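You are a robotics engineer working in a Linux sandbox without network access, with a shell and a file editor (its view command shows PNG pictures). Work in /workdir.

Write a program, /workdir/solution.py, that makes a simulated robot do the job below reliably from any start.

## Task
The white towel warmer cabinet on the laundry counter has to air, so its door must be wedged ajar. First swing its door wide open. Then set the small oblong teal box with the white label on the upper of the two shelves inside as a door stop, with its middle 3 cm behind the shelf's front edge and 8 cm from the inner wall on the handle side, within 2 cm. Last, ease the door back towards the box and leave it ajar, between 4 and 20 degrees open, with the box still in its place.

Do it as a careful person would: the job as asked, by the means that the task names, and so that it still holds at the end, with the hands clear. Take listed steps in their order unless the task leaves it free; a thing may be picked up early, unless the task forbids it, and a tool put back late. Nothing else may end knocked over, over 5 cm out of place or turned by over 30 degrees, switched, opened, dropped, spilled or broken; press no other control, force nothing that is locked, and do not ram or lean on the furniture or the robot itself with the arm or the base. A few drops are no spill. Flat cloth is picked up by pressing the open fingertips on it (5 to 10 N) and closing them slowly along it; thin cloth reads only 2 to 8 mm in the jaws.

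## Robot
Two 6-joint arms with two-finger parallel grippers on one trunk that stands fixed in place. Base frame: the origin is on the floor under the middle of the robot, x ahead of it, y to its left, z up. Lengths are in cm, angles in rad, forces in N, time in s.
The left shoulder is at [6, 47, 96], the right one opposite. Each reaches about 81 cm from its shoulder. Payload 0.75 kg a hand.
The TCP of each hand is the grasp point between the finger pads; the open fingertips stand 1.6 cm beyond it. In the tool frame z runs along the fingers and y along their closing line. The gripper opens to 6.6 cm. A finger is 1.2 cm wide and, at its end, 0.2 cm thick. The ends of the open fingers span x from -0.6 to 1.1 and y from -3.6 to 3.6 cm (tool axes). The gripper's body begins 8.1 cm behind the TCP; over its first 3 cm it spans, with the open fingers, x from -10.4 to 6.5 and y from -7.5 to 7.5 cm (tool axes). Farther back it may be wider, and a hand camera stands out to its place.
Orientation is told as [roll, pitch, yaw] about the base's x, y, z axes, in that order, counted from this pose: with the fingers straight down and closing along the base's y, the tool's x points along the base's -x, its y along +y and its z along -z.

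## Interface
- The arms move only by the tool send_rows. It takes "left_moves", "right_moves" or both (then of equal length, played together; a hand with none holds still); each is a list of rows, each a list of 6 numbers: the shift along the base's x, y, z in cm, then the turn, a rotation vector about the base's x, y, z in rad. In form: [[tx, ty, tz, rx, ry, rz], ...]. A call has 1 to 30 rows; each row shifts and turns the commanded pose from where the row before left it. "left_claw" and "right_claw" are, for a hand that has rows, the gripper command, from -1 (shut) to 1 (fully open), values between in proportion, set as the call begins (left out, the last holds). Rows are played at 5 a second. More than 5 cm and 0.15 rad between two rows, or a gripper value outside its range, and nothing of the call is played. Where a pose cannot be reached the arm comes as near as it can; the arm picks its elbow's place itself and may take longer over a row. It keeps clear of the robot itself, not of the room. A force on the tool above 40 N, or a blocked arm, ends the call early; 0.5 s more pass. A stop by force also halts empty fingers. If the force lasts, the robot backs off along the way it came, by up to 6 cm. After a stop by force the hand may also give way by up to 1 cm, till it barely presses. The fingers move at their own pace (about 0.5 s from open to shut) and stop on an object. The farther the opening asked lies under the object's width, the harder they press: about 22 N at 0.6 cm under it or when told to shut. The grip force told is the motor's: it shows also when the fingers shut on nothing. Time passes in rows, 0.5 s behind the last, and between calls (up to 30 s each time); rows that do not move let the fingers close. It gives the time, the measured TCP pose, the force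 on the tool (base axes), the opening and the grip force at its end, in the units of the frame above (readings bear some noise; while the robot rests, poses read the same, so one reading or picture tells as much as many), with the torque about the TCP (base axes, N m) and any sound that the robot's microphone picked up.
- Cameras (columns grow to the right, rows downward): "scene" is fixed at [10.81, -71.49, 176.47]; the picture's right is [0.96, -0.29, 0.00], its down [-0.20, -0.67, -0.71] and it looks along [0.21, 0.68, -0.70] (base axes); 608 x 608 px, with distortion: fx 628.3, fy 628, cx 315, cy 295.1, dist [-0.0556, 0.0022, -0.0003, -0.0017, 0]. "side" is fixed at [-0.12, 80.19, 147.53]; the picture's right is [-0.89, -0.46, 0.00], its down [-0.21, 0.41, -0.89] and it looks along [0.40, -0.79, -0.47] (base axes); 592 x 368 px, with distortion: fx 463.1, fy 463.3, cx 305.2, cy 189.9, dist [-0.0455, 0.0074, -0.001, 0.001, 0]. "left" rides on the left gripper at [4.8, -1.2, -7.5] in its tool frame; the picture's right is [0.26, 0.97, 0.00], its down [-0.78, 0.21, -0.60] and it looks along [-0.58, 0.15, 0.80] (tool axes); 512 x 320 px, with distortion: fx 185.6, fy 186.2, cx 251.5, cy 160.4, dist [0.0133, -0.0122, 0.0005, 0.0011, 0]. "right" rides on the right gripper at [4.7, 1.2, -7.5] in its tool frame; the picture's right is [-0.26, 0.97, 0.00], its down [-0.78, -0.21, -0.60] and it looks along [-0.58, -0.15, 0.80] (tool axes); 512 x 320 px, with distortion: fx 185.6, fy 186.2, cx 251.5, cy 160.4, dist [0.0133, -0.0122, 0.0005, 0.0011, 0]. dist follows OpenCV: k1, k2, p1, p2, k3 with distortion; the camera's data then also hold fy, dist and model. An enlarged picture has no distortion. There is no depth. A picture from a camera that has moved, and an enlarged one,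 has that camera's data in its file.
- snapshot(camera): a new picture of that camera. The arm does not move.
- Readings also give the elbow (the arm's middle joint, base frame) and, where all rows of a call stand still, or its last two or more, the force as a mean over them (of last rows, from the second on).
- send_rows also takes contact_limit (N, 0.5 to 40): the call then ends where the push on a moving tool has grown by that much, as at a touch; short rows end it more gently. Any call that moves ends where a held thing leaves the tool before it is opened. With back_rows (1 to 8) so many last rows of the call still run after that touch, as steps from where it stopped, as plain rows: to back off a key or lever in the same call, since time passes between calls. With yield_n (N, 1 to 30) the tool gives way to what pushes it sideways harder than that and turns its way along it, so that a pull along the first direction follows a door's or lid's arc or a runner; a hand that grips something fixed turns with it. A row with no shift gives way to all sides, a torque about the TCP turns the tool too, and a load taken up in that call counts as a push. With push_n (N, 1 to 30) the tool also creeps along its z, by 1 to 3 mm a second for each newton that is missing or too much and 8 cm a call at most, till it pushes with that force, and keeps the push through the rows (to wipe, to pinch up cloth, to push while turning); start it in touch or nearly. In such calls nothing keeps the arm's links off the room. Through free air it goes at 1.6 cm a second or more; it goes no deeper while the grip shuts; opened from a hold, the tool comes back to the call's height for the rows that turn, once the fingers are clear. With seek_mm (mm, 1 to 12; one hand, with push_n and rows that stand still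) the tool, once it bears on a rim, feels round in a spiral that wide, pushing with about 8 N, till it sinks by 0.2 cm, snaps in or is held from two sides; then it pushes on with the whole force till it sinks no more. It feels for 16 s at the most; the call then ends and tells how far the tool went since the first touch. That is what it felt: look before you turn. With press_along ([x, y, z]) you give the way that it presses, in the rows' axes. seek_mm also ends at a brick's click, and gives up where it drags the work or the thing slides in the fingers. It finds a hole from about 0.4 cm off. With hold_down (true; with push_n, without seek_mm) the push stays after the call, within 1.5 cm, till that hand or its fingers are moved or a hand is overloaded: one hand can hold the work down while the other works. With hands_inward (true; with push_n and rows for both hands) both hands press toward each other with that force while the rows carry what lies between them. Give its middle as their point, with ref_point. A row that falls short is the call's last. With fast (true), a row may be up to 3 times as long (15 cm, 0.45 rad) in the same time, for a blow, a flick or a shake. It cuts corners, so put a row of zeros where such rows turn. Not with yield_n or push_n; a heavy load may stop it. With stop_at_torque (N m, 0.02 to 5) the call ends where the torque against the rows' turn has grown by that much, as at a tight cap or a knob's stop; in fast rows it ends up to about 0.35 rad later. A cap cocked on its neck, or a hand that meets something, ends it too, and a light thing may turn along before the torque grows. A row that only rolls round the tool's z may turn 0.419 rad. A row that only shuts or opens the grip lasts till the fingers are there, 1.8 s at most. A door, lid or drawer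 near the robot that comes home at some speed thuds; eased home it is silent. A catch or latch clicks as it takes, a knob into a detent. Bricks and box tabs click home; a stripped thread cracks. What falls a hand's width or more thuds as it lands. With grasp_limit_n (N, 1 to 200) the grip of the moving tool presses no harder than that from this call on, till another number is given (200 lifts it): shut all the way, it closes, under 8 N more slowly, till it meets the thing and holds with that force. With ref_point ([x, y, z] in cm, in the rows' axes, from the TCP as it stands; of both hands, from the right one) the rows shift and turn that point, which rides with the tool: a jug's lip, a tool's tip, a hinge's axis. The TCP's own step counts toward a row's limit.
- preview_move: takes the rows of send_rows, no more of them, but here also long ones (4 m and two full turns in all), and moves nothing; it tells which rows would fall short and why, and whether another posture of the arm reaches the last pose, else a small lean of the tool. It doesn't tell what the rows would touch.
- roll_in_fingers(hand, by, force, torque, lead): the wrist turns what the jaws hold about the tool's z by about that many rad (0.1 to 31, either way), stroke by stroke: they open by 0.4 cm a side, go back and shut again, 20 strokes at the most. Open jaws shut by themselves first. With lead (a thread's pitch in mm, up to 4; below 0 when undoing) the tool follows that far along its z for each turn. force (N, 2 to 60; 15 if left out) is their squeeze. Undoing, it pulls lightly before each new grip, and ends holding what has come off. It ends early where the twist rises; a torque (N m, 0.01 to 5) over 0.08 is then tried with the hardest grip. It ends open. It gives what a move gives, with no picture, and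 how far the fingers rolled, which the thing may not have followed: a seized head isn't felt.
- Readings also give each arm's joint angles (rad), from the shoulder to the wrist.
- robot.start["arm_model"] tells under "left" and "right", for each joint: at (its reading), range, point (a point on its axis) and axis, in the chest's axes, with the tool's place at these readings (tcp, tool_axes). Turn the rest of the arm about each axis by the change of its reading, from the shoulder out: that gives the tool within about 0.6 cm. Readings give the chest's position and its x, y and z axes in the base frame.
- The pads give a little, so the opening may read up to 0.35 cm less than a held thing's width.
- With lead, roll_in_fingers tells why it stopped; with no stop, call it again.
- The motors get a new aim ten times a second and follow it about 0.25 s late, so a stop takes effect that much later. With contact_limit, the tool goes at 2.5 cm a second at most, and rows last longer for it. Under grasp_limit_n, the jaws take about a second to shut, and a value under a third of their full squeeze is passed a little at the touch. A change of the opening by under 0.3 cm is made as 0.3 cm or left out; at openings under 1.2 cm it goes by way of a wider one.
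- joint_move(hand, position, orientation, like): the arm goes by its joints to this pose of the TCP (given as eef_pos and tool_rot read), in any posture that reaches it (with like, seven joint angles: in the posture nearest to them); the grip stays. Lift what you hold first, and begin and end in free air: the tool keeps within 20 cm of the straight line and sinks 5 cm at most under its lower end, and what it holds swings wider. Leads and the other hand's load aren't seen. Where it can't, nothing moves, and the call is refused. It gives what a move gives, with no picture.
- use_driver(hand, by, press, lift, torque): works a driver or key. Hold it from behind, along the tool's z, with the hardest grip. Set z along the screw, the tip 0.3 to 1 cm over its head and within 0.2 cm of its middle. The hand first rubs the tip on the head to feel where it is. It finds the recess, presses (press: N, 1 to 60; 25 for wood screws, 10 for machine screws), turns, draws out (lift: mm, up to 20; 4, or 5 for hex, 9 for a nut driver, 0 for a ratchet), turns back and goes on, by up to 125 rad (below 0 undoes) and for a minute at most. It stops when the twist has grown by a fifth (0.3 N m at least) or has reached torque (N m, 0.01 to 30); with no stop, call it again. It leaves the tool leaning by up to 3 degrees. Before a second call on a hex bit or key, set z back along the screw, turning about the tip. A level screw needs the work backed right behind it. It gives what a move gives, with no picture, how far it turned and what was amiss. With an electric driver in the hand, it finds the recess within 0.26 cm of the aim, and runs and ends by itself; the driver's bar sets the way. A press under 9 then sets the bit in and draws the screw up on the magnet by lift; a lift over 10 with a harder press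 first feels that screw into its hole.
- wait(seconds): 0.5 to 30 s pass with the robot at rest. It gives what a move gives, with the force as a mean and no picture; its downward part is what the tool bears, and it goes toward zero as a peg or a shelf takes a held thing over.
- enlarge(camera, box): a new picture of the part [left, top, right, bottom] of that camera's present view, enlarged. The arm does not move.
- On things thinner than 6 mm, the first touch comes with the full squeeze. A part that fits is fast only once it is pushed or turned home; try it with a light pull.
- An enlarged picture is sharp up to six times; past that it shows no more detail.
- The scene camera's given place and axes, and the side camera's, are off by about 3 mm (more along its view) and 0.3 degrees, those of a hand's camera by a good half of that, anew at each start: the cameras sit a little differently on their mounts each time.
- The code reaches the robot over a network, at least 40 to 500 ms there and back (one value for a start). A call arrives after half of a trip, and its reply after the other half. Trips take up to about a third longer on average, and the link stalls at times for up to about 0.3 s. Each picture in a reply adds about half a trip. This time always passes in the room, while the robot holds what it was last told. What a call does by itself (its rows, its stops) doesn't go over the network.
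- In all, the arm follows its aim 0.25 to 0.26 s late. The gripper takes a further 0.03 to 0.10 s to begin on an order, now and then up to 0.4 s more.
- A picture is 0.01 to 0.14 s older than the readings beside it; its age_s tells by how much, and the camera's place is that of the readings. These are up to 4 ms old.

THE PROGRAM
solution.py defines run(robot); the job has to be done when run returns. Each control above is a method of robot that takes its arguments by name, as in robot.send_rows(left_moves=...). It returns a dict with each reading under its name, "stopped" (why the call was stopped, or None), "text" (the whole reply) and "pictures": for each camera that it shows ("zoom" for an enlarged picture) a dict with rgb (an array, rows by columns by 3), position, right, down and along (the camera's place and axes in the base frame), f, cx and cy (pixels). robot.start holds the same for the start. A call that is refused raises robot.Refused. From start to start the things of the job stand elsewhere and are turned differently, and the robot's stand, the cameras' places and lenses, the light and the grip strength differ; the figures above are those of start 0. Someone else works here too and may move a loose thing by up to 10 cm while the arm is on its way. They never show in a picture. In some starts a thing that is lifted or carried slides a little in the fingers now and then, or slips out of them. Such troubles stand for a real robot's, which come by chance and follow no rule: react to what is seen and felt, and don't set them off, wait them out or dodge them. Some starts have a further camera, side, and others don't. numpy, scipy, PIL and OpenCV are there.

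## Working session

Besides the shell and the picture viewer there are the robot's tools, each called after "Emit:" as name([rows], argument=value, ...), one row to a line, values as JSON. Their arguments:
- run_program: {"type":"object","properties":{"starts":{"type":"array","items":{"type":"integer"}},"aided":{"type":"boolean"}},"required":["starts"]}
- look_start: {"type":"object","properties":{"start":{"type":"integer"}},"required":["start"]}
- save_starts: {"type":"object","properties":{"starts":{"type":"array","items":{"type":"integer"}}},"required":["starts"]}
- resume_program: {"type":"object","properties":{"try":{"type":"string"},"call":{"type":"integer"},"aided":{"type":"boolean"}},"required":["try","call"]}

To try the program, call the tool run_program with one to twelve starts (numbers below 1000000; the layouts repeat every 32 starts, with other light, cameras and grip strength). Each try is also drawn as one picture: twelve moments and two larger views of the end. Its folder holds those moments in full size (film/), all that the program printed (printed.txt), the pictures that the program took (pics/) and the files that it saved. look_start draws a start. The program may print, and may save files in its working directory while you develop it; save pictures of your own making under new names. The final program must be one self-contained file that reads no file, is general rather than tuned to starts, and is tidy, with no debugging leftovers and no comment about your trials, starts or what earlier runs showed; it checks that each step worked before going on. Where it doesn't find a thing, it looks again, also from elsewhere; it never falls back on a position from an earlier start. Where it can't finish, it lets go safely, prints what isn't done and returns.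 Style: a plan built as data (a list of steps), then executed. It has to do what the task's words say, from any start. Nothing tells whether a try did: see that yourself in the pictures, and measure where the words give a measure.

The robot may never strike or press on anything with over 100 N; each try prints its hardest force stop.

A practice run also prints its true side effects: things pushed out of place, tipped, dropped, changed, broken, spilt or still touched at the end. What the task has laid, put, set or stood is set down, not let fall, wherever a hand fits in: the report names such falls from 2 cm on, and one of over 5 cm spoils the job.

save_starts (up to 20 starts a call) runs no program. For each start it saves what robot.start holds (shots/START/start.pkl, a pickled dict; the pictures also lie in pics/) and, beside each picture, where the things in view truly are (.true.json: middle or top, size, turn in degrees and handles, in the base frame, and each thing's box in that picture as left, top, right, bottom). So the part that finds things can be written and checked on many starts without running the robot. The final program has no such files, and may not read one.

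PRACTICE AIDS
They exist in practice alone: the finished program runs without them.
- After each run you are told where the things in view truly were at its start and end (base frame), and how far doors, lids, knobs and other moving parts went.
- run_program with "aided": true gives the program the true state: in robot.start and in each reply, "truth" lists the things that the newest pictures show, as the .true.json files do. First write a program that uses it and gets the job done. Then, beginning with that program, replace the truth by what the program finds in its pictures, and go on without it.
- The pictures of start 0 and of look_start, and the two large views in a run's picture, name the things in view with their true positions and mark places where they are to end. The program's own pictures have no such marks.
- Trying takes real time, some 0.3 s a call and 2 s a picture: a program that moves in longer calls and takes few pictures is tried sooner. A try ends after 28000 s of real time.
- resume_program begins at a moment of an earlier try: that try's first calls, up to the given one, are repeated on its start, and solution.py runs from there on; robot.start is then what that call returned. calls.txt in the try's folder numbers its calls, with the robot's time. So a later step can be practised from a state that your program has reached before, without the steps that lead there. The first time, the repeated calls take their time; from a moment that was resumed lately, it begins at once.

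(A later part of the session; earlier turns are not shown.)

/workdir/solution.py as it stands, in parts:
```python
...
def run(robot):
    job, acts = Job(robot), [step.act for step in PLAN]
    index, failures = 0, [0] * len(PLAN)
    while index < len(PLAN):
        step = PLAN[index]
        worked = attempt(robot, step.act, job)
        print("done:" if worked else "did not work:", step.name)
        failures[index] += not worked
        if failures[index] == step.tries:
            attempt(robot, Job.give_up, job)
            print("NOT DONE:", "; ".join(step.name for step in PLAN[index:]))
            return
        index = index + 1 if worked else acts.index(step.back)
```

Emit:
run_program(starts=[4000,4001,4003,4006,4008,4009,4011,4005], aided=true)

```text
start 4000: the program ran to its end; ended at 535 s after 209 calls; force stops 0; side effects: none; picture: runs/056_start4000/film.png
truly, at the start (base frame, cm): towel warmer door middle [61.3, 23.9, 100.9], turned to 0.0 degrees (shut 0.0, open 110.0); slide box middle [44.0, -0.8, 83.7], turned -90.0 degrees
truly, at the end (base frame, cm): towel warmer door middle [57.4, 24.0, 100.9], turned to 10.8 degrees (shut 0.0, open 110.0); slide box middle [66.9, 14.3, 103.5], turned -89.0 degrees; top towel warmer shelf top [75.8, 24.0, 100.8], turned -90.0 degrees; dish cloth middle [77.1, 23.8, 115.1], its own corners [[67.7, 33.7, 115.1], [67.1, 14.9, 115.1], [86.0, 14.3, 115.2], [86.5, 33.0, 115.2]], 100% lying open
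truly, parts that move: towel warmer door turns from 0 (shut) to 110 (open) degrees: 0 at the start, 0 to 96.2 on the way, 10.8 at the end; towel warmer switch turns from -7 (shut) to 7 (open) degrees: -7 at the start, -7 to -7 on the way, -7 at the end; cleaning top drawer slides from 0 (shut) to 360 (open) mm: 0 at the start, 0 to 0 on the way, 0 at the end
HOOK case 5 #63 [46.5, 16.9, 83.7] yaw 100.0 tilt 0

start 4001: the program ran to its end; ended at 318 s after 150 calls; force stops 0; side effects: none; picture: runs/056_start4001/film.png
truly, at the start (base frame, cm): towel warmer door middle [66.3, -6.1, 100.9], turned to 0.0 degrees (shut 0.0, open 110.0); slide box middle [48.3, -30.3, 83.7], turned -90.0 degrees
truly, at the end (base frame, cm): towel warmer door middle [62.2, -6.0, 100.9], turned to 11.3 degrees (shut 0.0, open 110.0); slide box middle [71.6, -16.2, 103.5], turned -90.0 degrees; wrapped soap middle [66.7, -52.0, 82.4], turned 180.0 degrees; towel warmer switch middle [66.3, -21.0, 84.4], turned to -7.0 degrees (shut -7.0, open 7.0)
truly, parts that move: towel warmer door turns from 0 (shut) to 110 (open) degrees: 0 at the start, 0 to 95.9 on the way, 11.3 at the end; towel warmer switch turns from -7 (shut) to 7 (open) degrees: -7 at the start, -7 to -7 on the way, -7 at the end; cleaning top drawer slides from 0 (shut) to 360 (open) mm: 0 at the start, 0 to 0 on the way, 0 at the end
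HOOK case down #58 [51.0, -29.8, 86.5] yaw -150.0 tilt 90

start 4003: the program ran to its end; ended at 506 s after 192 calls; force stops 0; side effects: none; picture: runs/056_start4003/film.png
truly, at the start (base frame, cm): towel warmer door middle [61.3, -1.1, 100.9], turned to 0.0 degrees (shut 0.0, open 110.0); slide box middle [45.5, -28.1, 83.7], turned -90.0 degrees
truly, at the end (base frame, cm): towel warmer door middle [57.3, -1.0, 100.9], turned to 11.2 degrees (shut 0.0, open 110.0); slide box middle [67.1, -11.2, 103.5], turned -89.0 degrees; wrapped soap middle [61.2, -47.0, 82.4], turned 180.0 degrees; towel warmer switch middle [61.3, -16.0, 84.4], turned to -7.0 degrees (shut -7.0, open 7.0)
truly, parts that move: towel warmer door turns from 0 (shut) to 110 (open) degrees: 0 at the start, 0 to 96.6 on the way, 11.2 at the end; towel warmer switch turns from -7 (shut) to 7 (open) degrees: -7 at the start, -7 to -7 on the way, -7 at the end; cleaning top drawer slides from 0 (shut) to 360 (open) mm: 0 at the start, 0 to 0 on the way, 0 at the end; mending top drawer slides from 0 (shut) to 360 (open) mm: 0 at the start, 0 to 0 on the way, 0 at the end
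HOOK case down #59 [48.5, -36.2, 83.7] yaw -142.0 tilt 180

start 4006: the program ran to its end; ended at 577 s after 229 calls; force stops 0; side effects: none; picture: runs/056_start4006/film.png
truly, at the start (base frame, cm): towel warmer door middle [61.3, -1.1, 100.9], turned to 0.0 degrees (shut 0.0, open 110.0); slide box middle [44.1, -26.3, 83.7], turned -90.0 degrees
truly, at the end (base frame, cm): towel warmer door middle [57.3, -1.0, 100.9], turned to 11.0 degrees (shut 0.0, open 110.0); slide box middle [66.8, -10.7, 103.5], turned -84.0 degrees; wrapped soap middle [60.0, -48.9, 82.4], turned 180.0 degrees; towel warmer switch middle [61.3, -16.0, 84.4], turned to -7.0 degrees (shut -7.0, open 7.0)
truly, parts that move: towel warmer door turns from 0 (shut) to 110 (open) degrees: 0 at the start, 0 to 96.5 on the way, 11 at the end; towel warmer switch turns from -7 (shut) to 7 (open) degrees: -7 at the start, -7 to -7 on the way, -7 at the end; cleaning top drawer slides from 0 (shut) to 360 (open) mm: 0 at the start, 0 to 0 on the way, 0 at the end
HOOK case 7 #76 [46.3, -24.4, 83.7] yaw -89.0 tilt 180

start 4008: the program ran to its end; ended at 373 s after 169 calls; force stops 0; side effects: none; picture: runs/056_start4008/film.png
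truly, at the start (base frame, cm): towel warmer door middle [66.3, 23.9, 100.9], turned to 0.0 degrees (shut 0.0, open 110.0); slide box middle [49.1, -2.7, 83.7], turned -90.0 degrees
truly, at the end (base frame, cm): towel warmer door middle [62.5, 24.0, 100.9], turned to 10.6 degrees (shut 0.0, open 110.0); slide box middle [71.9, 14.0, 103.5], turned -99.0 degrees; top towel warmer shelf top [80.8, 24.0, 100.8], turned -90.0 degrees; dish cloth middle [82.1, 23.8, 115.1], its own corners [[72.7, 33.7, 115.1], [72.1, 14.9, 115.1], [91.0, 14.3, 115.2], [91.5, 33.0, 115.2]], 100% lying open
truly, parts that move: towel warmer door turns from 0 (shut) to 110 (open) degrees: 0 at the start, 0 to 97.2 on the way, 10.6 at the end; towel warmer switch turns from -7 (shut) to 7 (open) degrees: -7 at the start, -7 to -7 on the way, -7 at the end; cleaning top drawer slides from 0 (shut) to 360 (open) mm: 0 at the start, 0 to 0 on the way, 0 at the end
HOOK case 7 #83 [50.9, 16.5, 83.7] yaw 90.0 tilt 0

start 4009: the program ran to its end; ended at 302 s after 129 calls; force stops 0; side effects: none; picture: runs/056_start4009/film.png
truly, at the start (base frame, cm): towel warmer door middle [61.3, 23.9, 100.9], turned to 0.0 degrees (shut 0.0, open 110.0); slide box middle [45.7, -2.8, 83.7], turned -90.0 degrees
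truly, at the end (base frame, cm): towel warmer door middle [57.4, 24.0, 100.9], turned to 10.8 degrees (shut 0.0, open 110.0); slide box middle [66.8, 14.0, 103.5], turned -91.0 degrees; top towel warmer shelf top [75.8, 24.0, 100.8], turned -90.0 degrees; dish cloth middle [77.1, 23.8, 115.1], its own corners [[67.7, 33.7, 115.1], [67.1, 14.9, 115.1], [86.0, 14.3, 115.2], [86.5, 33.0, 115.2]], 100% lying open
truly, parts that move: towel warmer door turns from 0 (shut) to 110 (open) degrees: 0 at the start, 0 to 96.5 on the way, 10.8 at the end; towel warmer switch turns from -7 (shut) to 7 (open) degrees: -7 at the start, -7 to -7 on the way, -7 at the end; cleaning top drawer slides from 0 (shut) to 360 (open) mm: 0 at the start, 0 to 0 on the way, 0 at the end
HOOK case 7 #74 [45.7, 0.7, 83.7] yaw -91.0 tilt 0

start 4011: the program ran to its end; ended at 420 s after 174 calls; force stops 1, the hardest at 50 N; side effects: none; picture: runs/056_start4011/film.png
truly, at the start (base frame, cm): towel warmer door middle [61.3, -1.1, 100.9], turned to 0.0 degrees (shut 0.0, open 110.0); slide box middle [43.7, -25.9, 83.7], turned -90.0 degrees
truly, at the end (base frame, cm): towel warmer door middle [57.5, -1.0, 100.9], turned to 10.6 degrees (shut 0.0, open 110.0); slide box middle [66.6, -11.2, 103.5], turned -85.0 degrees; wrapped soap middle [60.0, -48.4, 82.4], turned 180.0 degrees; towel warmer switch middle [61.3, -16.0, 84.4], turned to -7.0 degrees (shut -7.0, open 7.0)
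truly, parts that move: towel warmer door turns from 0 (shut) to 110 (open) degrees: 0 at the start, 0 to 96.6 on the way, 10.6 at the end; towel warmer switch turns from -7 (shut) to 7 (open) degrees: -7 at the start, -7 to -7 on the way, -7 at the end; cleaning top drawer slides from 0 (shut) to 360 (open) mm: 0 at the start, 0 to 0 on the way, 0 at the end
HOOK case 5 #79 [46.0, -24.5, 83.7] yaw 91.0 tilt 0

start 4005: the program ran to its end; ended at 274 s after 120 calls; force stops 0; side effects: none; picture: runs/056_start4005/film.png
truly, at the start (base frame, cm): towel warmer door middle [61.3, 23.9, 100.9], turned to 0.0 degrees (shut 0.0, open 110.0); slide box middle [45.7, -3.4, 83.7], turned -90.0 degrees
truly, at the end (base frame, cm): towel warmer door middle [57.2, 24.0, 100.9], turned to 11.3 degrees (shut 0.0, open 110.0); slide box middle [66.9, 14.1, 103.5], turned -89.0 degrees; top towel warmer shelf top [75.8, 24.0, 100.8], turned -90.0 degrees; dish cloth middle [77.1, 23.8, 115.1], its own corners [[67.7, 33.7, 115.1], [67.1, 14.9, 115.1], [86.0, 14.3, 115.2], [86.5, 33.0, 115.2]], 100% lying open
truly, parts that move: towel warmer door turns from 0 (shut) to 110 (open) degrees: 0 at the start, 0 to 97.3 on the way, 11.3 at the end; towel warmer switch turns from -7 (shut) to 7 (open) degrees: -7 at the start, -7 to -7 on the way, -7 at the end; cleaning top drawer slides from 0 (shut) to 360 (open) mm: 0 at the start, 0 to 0 on the way, 0 at the end
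HOOK case 3 #64 [45.9, 0.7, 83.7] yaw -89.0 tilt 0
```

```bash
cd /workdir && cp solution_v4.py solution.py; for d in runs/056_start*; do echo "== $d"; sed -n '/HOOK/,$p' $d/debug.txt | grep -E "HOOK|plan pick|did not|stop|broke|NOT" | cut -c1-190 | sed 's/did not work: /  X /'; done | head -170
```

```text
== runs/056_start4000
HOOK case 5 #63 [46.5, 16.9, 83.7] yaw 100.0 tilt 0
  X set the box on the upper shelf
  plan pick 2.7 top-169 left [ 2.2 -0.  -0.2] dip 75 rests 17 top+000
   #85 t224 l 14 [43.9  9.5 94. ] F [ 6 -6  3] w 0.0 19.3 [ 0.7  0.6  1.1  0.1  1.4 -1. ] ['stopped in row 10 (left hand): the held thing left the tool; the commanded pose is now the measure
  X set the box on the upper shelf
  plan pick 2.6 top+103 left [ 2.2 -0.  -0.2] dip 76 rests 17 top+000
  X set the box on the upper shelf
  plan pick 2.3 top+000 left [-3.6  0.  -0.2] dip 35 rests 20 top+000
  X pick up the box
  plan pick 2.2 side-000 left [-3.  -0.2  0. ] dip 35 rests 17 Sup-180
  X set the box on the upper shelf
  plan pick 2.5 Sup+118 left [-3.   0.  -0.2] dip 60 rests 20 top+000
== runs/056_start4001
HOOK case down #58 [51.0, -29.8, 86.5] yaw -150.0 tilt 90
  X set the box on the upper shelf
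  plan pick 2.8 SDN-149 right [ 2.2 -0.2  0. ] dip 15 rests 56 top+000
  X set the box on the upper shelf
  plan pick 2.3 side-009 right [-2.2 -0.2  0. ] dip 41 rests 30 Sup-180
  X pick up the box
  plan pick 2.1 top-009 right [-3.6  0.  -0.2] dip 36 rests 20 top+000
== runs/056_start4003
HOOK case down #59 [48.5, -36.2, 83.7] yaw -142.0 tilt 180
  X set the box on the upper shelf
  plan pick 1.9 top-051 right [-3.6  0.   0.6] dip 40 rests 20 top+000
  X pick up the box
  plan pick 1.2 top+128 right [-3.6  0.   0.6] dip 45 rests 20 top+000
  X pick up the box
  plan pick 2.5 back+128 right [-2.2  0.   0.2] dip 45 rests 31 Sup-180
   #86 t229 r 5 [ 50.4 -37.8  87.8] F [-2  1 -1] w 5.53 32.8 [-0.1  0.8  1.2  0.6  1.7 -2.4] ["stopped in row 4 (right hand): the force on the tool changed by as much as was asked; the comma
  X pick up the box
  plan pick 1.9 top-051 right [-3.6  0.   0.6] dip 40 rests 20 top+000
  X pick up the box
  plan pick 2.2 top+129 right [-2.2  0.  -0.2] dip 45 rests 16 top+000
  X pick up the box
  plan pick 2.4 back+129 right [0.  0.  0.2] dip 45 rests 31 Sup-180
  X set the box on the upper shelf
  plan pick 2.5 Sup+122 right [-3.   0.  -0.2] dip 60 rests 20 top+000
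== runs/056_start4005
HOOK case 3 #64 [45.9, 0.7, 83.7] yaw -89.0 tilt 0
  X set the box on the upper shelf
  plan pick 2.2 top+001 left [-3.6  0.  -0.2] dip 30 rests 20 top-000
== runs/056_start4006
HOOK case 7 #76 [46.3, -24.4, 83.7] yaw -89.0 tilt 180
  X set the box on the upper shelf
  plan pick 2.1 top+002 right [-3.6  0.  -0.2] dip 35 rests 20 top+000
  X pick up the box
  plan pick 2.4 top-178 right [ 2.2 -0.  -0.2] dip 75 rests 17 top+000
  X set the box on the upper shelf
  plan pick 2.1 top-000 right [-3.6  0.  -0.2] dip 35 rests 20 top+000
  X pick up the box
  plan pick 2.4 back+001 right [-3.   0.   0.2] dip 40 rests 31 Sup-180
  X pick up the box
  plan pick 2.6 back+003 right [-2.2  0.   0.2] dip 45 rests 31 Sup-180
  X set the box on the upper shelf
  plan pick 2.5 Sup+119 right [-3.   0.  -0.2] dip 60 rests 20 top+000
== runs/056_start4008
HOOK case 7 #83 [50.9, 16.5, 83.7] yaw 90.0 tilt 0
  X set the box on the upper shelf
  plan pick 3.8 top-180 left [ 2.2 -0.  -0.2] dip 90 rests 9 top-001
  X set the box on the upper shelf
  plan pick 2.5 top-001 left [-3.6  0.  -0.2] dip 30 rests 20 top-001
== runs/056_start4009
HOOK case 7 #74 [45.7, 0.7, 83.7] yaw -91.0 tilt 0
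  X set the box on the upper shelf
  plan pick 2.4 top-001 left [-3.6  0.  -0.2] dip 30 rests 20 top-000
== runs/056_start4011
HOOK case 5 #79 [46.0, -24.5, 83.7] yaw 91.0 tilt 0
  X set the box on the upper shelf
  plan pick 2.4 top-179 right [ 2.2 -0.  -0.2] dip 75 rests 17 top+000
  X set the box on the upper shelf
  plan pick 2.1 top-000 right [-3.6  0.  -0.2] dip 35 rests 20 top+000
```

```bash
cd /workdir && ls && ls src && grep -n -i stop runs/056_start4011/debug.txt | head -20; wc -l lib.py solution.py; cat mklib.sh
```

```text
build.sh
dev.py
e1.py
e2.py
e3.py
ed.py
hd.py
l1.pkl
l1.py
l2.py
l2a.txt
l3.py
l4.pkl
l4.py
l5.py
lib.py
lib_prev.py
mkdev.sh
mklib.sh
mont.py
nat.txt
o1.py
o2.py
o3.py
o4.py
o5.py
o6.py
o7.py
o8.py
pics
pr.sh
q1.py
q2.py
q3.py
q4.py
q5.py
q6.py
r1.py
r2.py
r2.txt
r3.py
r4.py
r4a.txt
r4b.txt
r5.py
r6.done
r6.log
r6.py
r6a.txt
r6b.txt
rstat.py
runs
shots
show.py
showlog.py
sim.py
solution.py
solution_v3_12of12.py
solution_v4.py
src
src_bak1
src_bak2
src_bak3
src_bak4
src_bak5
src_bak6
src_bak7
start0
summ.py
t1.py
t10.py
t11.py
t12.py
t13.py
t14.py
t15.py
t16.py
t17.py
t18.py
t19.py
t2.py
t20.py
t3.py
t4.py
t5.py
t6.py
t7.py
t8.py
t9.py
v
vis.py
a_head.py
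b_geom.py
c_arm.py
d_plan.py
e_see.py
f_rig.py
g_job.py
x_dev.py
x_drop.py
x_end.py
x_exp.py
x_held.py
x_roll.py
x_slide.py
65:   #54 t140 r 9 [ 50.6 -19.9  87.8] F [2 1 3] w 6.63 0.3 [ 0.4  1.2  0.3  0.3  2.1 -2.6] ['stopped in row 9 (right hand): the force on the tool passed its limit at 50 N (the readings are from after the stop); the commanded pose is now the measured one']
  1567 lib.py
  1534 solution.py
  3101 total
cd /workdir; cat src/a_head.py src/b_geom.py src/c_arm.py src/d_plan.py src/e_see.py src/f_rig.py src/g_job.py > lib.py
```

```bash
cd /workdir && sed -n 40,90p runs/056_start4011/debug.txt | cut -c1-260; cat src/x_roll.py
```

```text
done: find the box
  plan pick 1.9 back-180 right [ 0.  -0.  -0.6] dip 59 rests 31 Sup-180
   #41 t114 r 18 [ 45.9 -18.8 104. ] F [-12  -4  -3] w 6.6 0.1 [ 0.4  0.1  1.7  0.8  0.8 -1.4] 
   #42 t119 r 18 [ 48.5 -26.9  93.2] F [-27  -9  -4] w 6.6 0.1 [ 0.3  0.9  0.7  0.3  2.1 -2.7] 
  look #43 [ 0.03 -0.16 -0.02] [-0.1 -0.   0. ] merit 5
  box #43 [ 47.69 -22.3   83.57] yaw -179.2 pitch 1.4 merit 92 traced 0.98 ([48.8, -22.1, 83.8], -89.0, 0)
  label back-179 -> back-179 [0. 0. 0. 0. 0. 0. 0. 0.]
   #44 t122 r 5 [ 49.8 -25.6  92.7] F [-26  -9  -3] w 6.6 0.0 [ 0.4  1.   0.5  0.3  2.2 -2.7] 
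  look #45 [ 0.01 -0.09  0.01] [-0.3 -0.   0.1] merit 6
  box #45 [ 50.46 -20.14  83.66] yaw 179.6 pitch 1.6 merit 95 traced 1.00 ([51.4, -20.2, 83.7], -90.0, 0)
  label back+180 -> back+180 [0. 0. 0. 0. 0. 0. 0. 0.]
   #46 t126 r 6 [ 50.2 -22.4  89.1] F [-9 -4  1] w 6.6 0.1 [ 0.4  1.2  0.3  0.3  2.2 -2.6] 
  look #47 [ 0.06 -0.04  0.15] [ 0.9  0.6 -0.1] merit 5
  box #47 [ 50.03 -20.5   83.47] yaw 179.9 pitch 1.7 merit 70 traced 0.94 ([51.4, -20.2, 83.7], -90.0, 0)
  label back+180 -> back+180 [0. 0. 0. 0. 0. 0. 0. 0.]
   #48 t129 r 1 [ 50.5 -22.2  89.5] F [-8 -4  4] w 6.6 0.1 [ 0.4  1.2  0.2  0.3  2.2 -2.6] 
  look #49 [-0.    0.01  0.05] [ 0.4  0.1 -0. ] merit 6
  box #49 [ 50.13 -20.37  83.9 ] yaw -179.9 pitch 1.7 merit 72 traced 0.95 ([51.3, -20.2, 83.7], -90.0, 0)
  label back-180 -> back-180 [0. 0. 0. 0. 0. 0. 0. 0.]
   #50 t132 r 1 [ 50.2 -22.2  89.2] F [-6 -2  2] w 6.6 0.1 [ 0.4  1.2  0.2  0.3  2.2 -2.6] 
  look #51 [-0.    0.01 -0.03] [-0.2 -0.2 -0.1] merit 6
  box #51 [ 49.97 -20.33  83.67] yaw -179.7 pitch 1.6 merit 74 traced 0.98 ([51.2, -20.2, 83.7], -89.0, 0)
  label back-180 -> back-180 [0. 0. 0. 0. 0. 0. 0. 0.]
   #52 t135 r 1 [ 50.2 -22.2  88.9] F [7 3 4] w 6.6 0.0 [ 0.4  1.2  0.2  0.3  2.2 -2.6] 
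   #53 t137 r 4 [ 50.6 -21.6  89.5] F [-5 -2 19] w 6.57 0.1 [ 0.4  1.2  0.2  0.3  2.2 -2.6] 
   #54 t140 r 9 [ 50.6 -19.9  87.8] F [2 1 3] w 6.63 0.3 [ 0.4  1.2  0.3  0.3  2.1 -2.6] ['stopped in row 9 (right hand): the force on the tool passed its limit at 50 N (the readings are from after the stop); the commanded pose is now the measured one']
   #55 t142 r 7 [ 48.8 -26.   90.9] F [27 11 -1] w 6.6 0.0 [ 0.4  0.9  0.7  0.3  2.  -2.7] 
did not work: pick up the box
  door #57 96.5 lead 107 expected 96.5 true 96.6
  search box #57 (array([ 50.24, -23.26,  83.4 ]), 178, 0) merit 90 ([50.5, -23.4, 83.7], -92.0, 0)
  label back-180 -> back+178 [0 0 0 0 0 0 0 0]
done: find the box
  plan pick 2.4 back+178 right [2.2 0.  0.2] dip 75 rests 68 top+000
   #58 t161 r 18 [ 49.8 -29.3  96.7] F [18  7  2] w 6.6 0.0 [ 0.4  0.5  1.1 -0.1  1.7 -1.1] 
   #59 t165 r 17 [ 45.2 -23.6  97.2] F [16  9  3] w 6.6 0.0 [ 0.6  0.3  1.5 -0.1  1.3  0.7] 
  look #60 [-0.2   0.1   0.28] [ 1.   0.3 -0.9] merit 32
  box #60 [ 50.01 -23.37  83.51] yaw 177.9 pitch 0.1 merit 124 traced 0.98 ([50.5, -23.4, 83.7], -92.0, 0)
  label back+178 -> back+178 [0.   0.61 0.   0.6  0.   0.89 0.   0.6 ]
   #61 t168 r 5 [ 45.4 -23.6  92.8] F [11  5  2] w 6.6 0.0 [ 0.6  0.3  1.7 -0.1  1.   0.7] 
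  look #62 [-0.35 -0.21  0.25] [ 0.9 -0.1 -0. ] merit 33
  box #62 [ 50.04 -23.32  83.54] yaw 177.9 pitch 0.1 merit 124 traced 1.00 ([50.5, -23.4, 83.7], -92.0, 0)
  label back+178 -> back+178 [0.   1.05 0.   1.01 0.   2.   0.   1.02]
   #63 t172 r 4 [ 46.6 -23.6  90.4] F [1 1 5] w 6.6 0.1 [ 0.6  0.3  1.7 -0.2  0.9  0.7] 
  look #64 [-0.51 -0.25  0.15] [ 0.4 -0.1  0.2] merit 33
  box #64 [ 50.09 -23.28  83.69] yaw 177.9 pitch 0.1 merit 122 traced 1.00 ([50.5, -23.4, 83.7], -92.0, 0)
  label back+178 -> back+178 [0.   1.06 0.   1.01 0.   2.   0.   1.01]
   #65 t175 r 7 [ 47.4 -23.8  86.3] F [-1  0  5] w 6.6 0.0 [ 0.6  0.4  1.7 -0.2  0.9  0.8] 
   #66 t177 r 6 [ 48.2 -24.   83. ] F [-11  -7   3] w 6.6 0.1 [ 0.6  0.5  1.7 -0.2  0.8  0.8] 
   #67 t180 r 6 [ 48.2 -24.   83. ] F [-11  -7   3] w 5.54 32.9 [ 0.6  0.5  1.7 -0.2  0.8  0.8] 
   #68 t181 r 4 [ 48.1 -24.1  85. ] F [  0  -1 -10] w 5.54 33.1 [ 0.6  0.5  1.6 -0.2  0.9  0.7] 
done: pick up the box
def hook(spy,J):
    import os
    case=CASES[int.from_bytes(os.urandom(2),'big')%len(CASES)]
    state=dict(setup=True,first=True)
    tbl=turn_by_label
    def blind(views,box,expected,blocks):
        if not state['setup']: return tbl(views,box,expected,blocks)
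        r=tbl([],box,expected,blocks)
        if state['first']:
            state['first']=False;r=r@inv(BOX_TURNS[3 if case=='down' else case])
        return r
    globals()['turn_by_label']=blind
    bm=box_marks
    globals()['box_marks']=lambda eye,plain=False:bm(eye,plain and not state['setup'])
    lift0=Job.lift_box
    def lift(s,hand):
        if not state['setup']: return lift0(s,hand)
        tool=s.rig.tool(hand);s.hold(hand,squared(inv(s.box)@tool))
        s.rig.follow(hand,[shifted(tool,x) for x in way_out(s.cabinet,s.box)],1.0);return s.feels_box()
    Job.lift_box=lift
    cg0=Job.check_grasp
    Job.check_grasp=lambda s:s.feels_box() if state['setup'] else cg0(s)
    place0=Job.place_box
    def place(s):
        if state['setup']:
            flat=s.rests[0][2,2]>.7 and s.rests[0][0,0]>.9
            s.put_away()
            state['n']=state.get('n',0)+1
            if state['n']>2 or (abs(s.box[2,0])>.7 if case=='down' else flat):
                state['setup']=False;s.box=None;s.rig.view('scene');b=spy.truth.get('slide box')
                print('HOOK case',case,'#%d'%spy.n,b['centre'],'yaw',b['yaw'],'tilt',b['tilt'])
            return False
        return place0(s)
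    PLAN[6]=PLAN[6]._replace(act=place,tries=14);PLAN[5]=PLAN[5]._replace(tries=14)
CASES=[3,5,5,7,'down','down']
```

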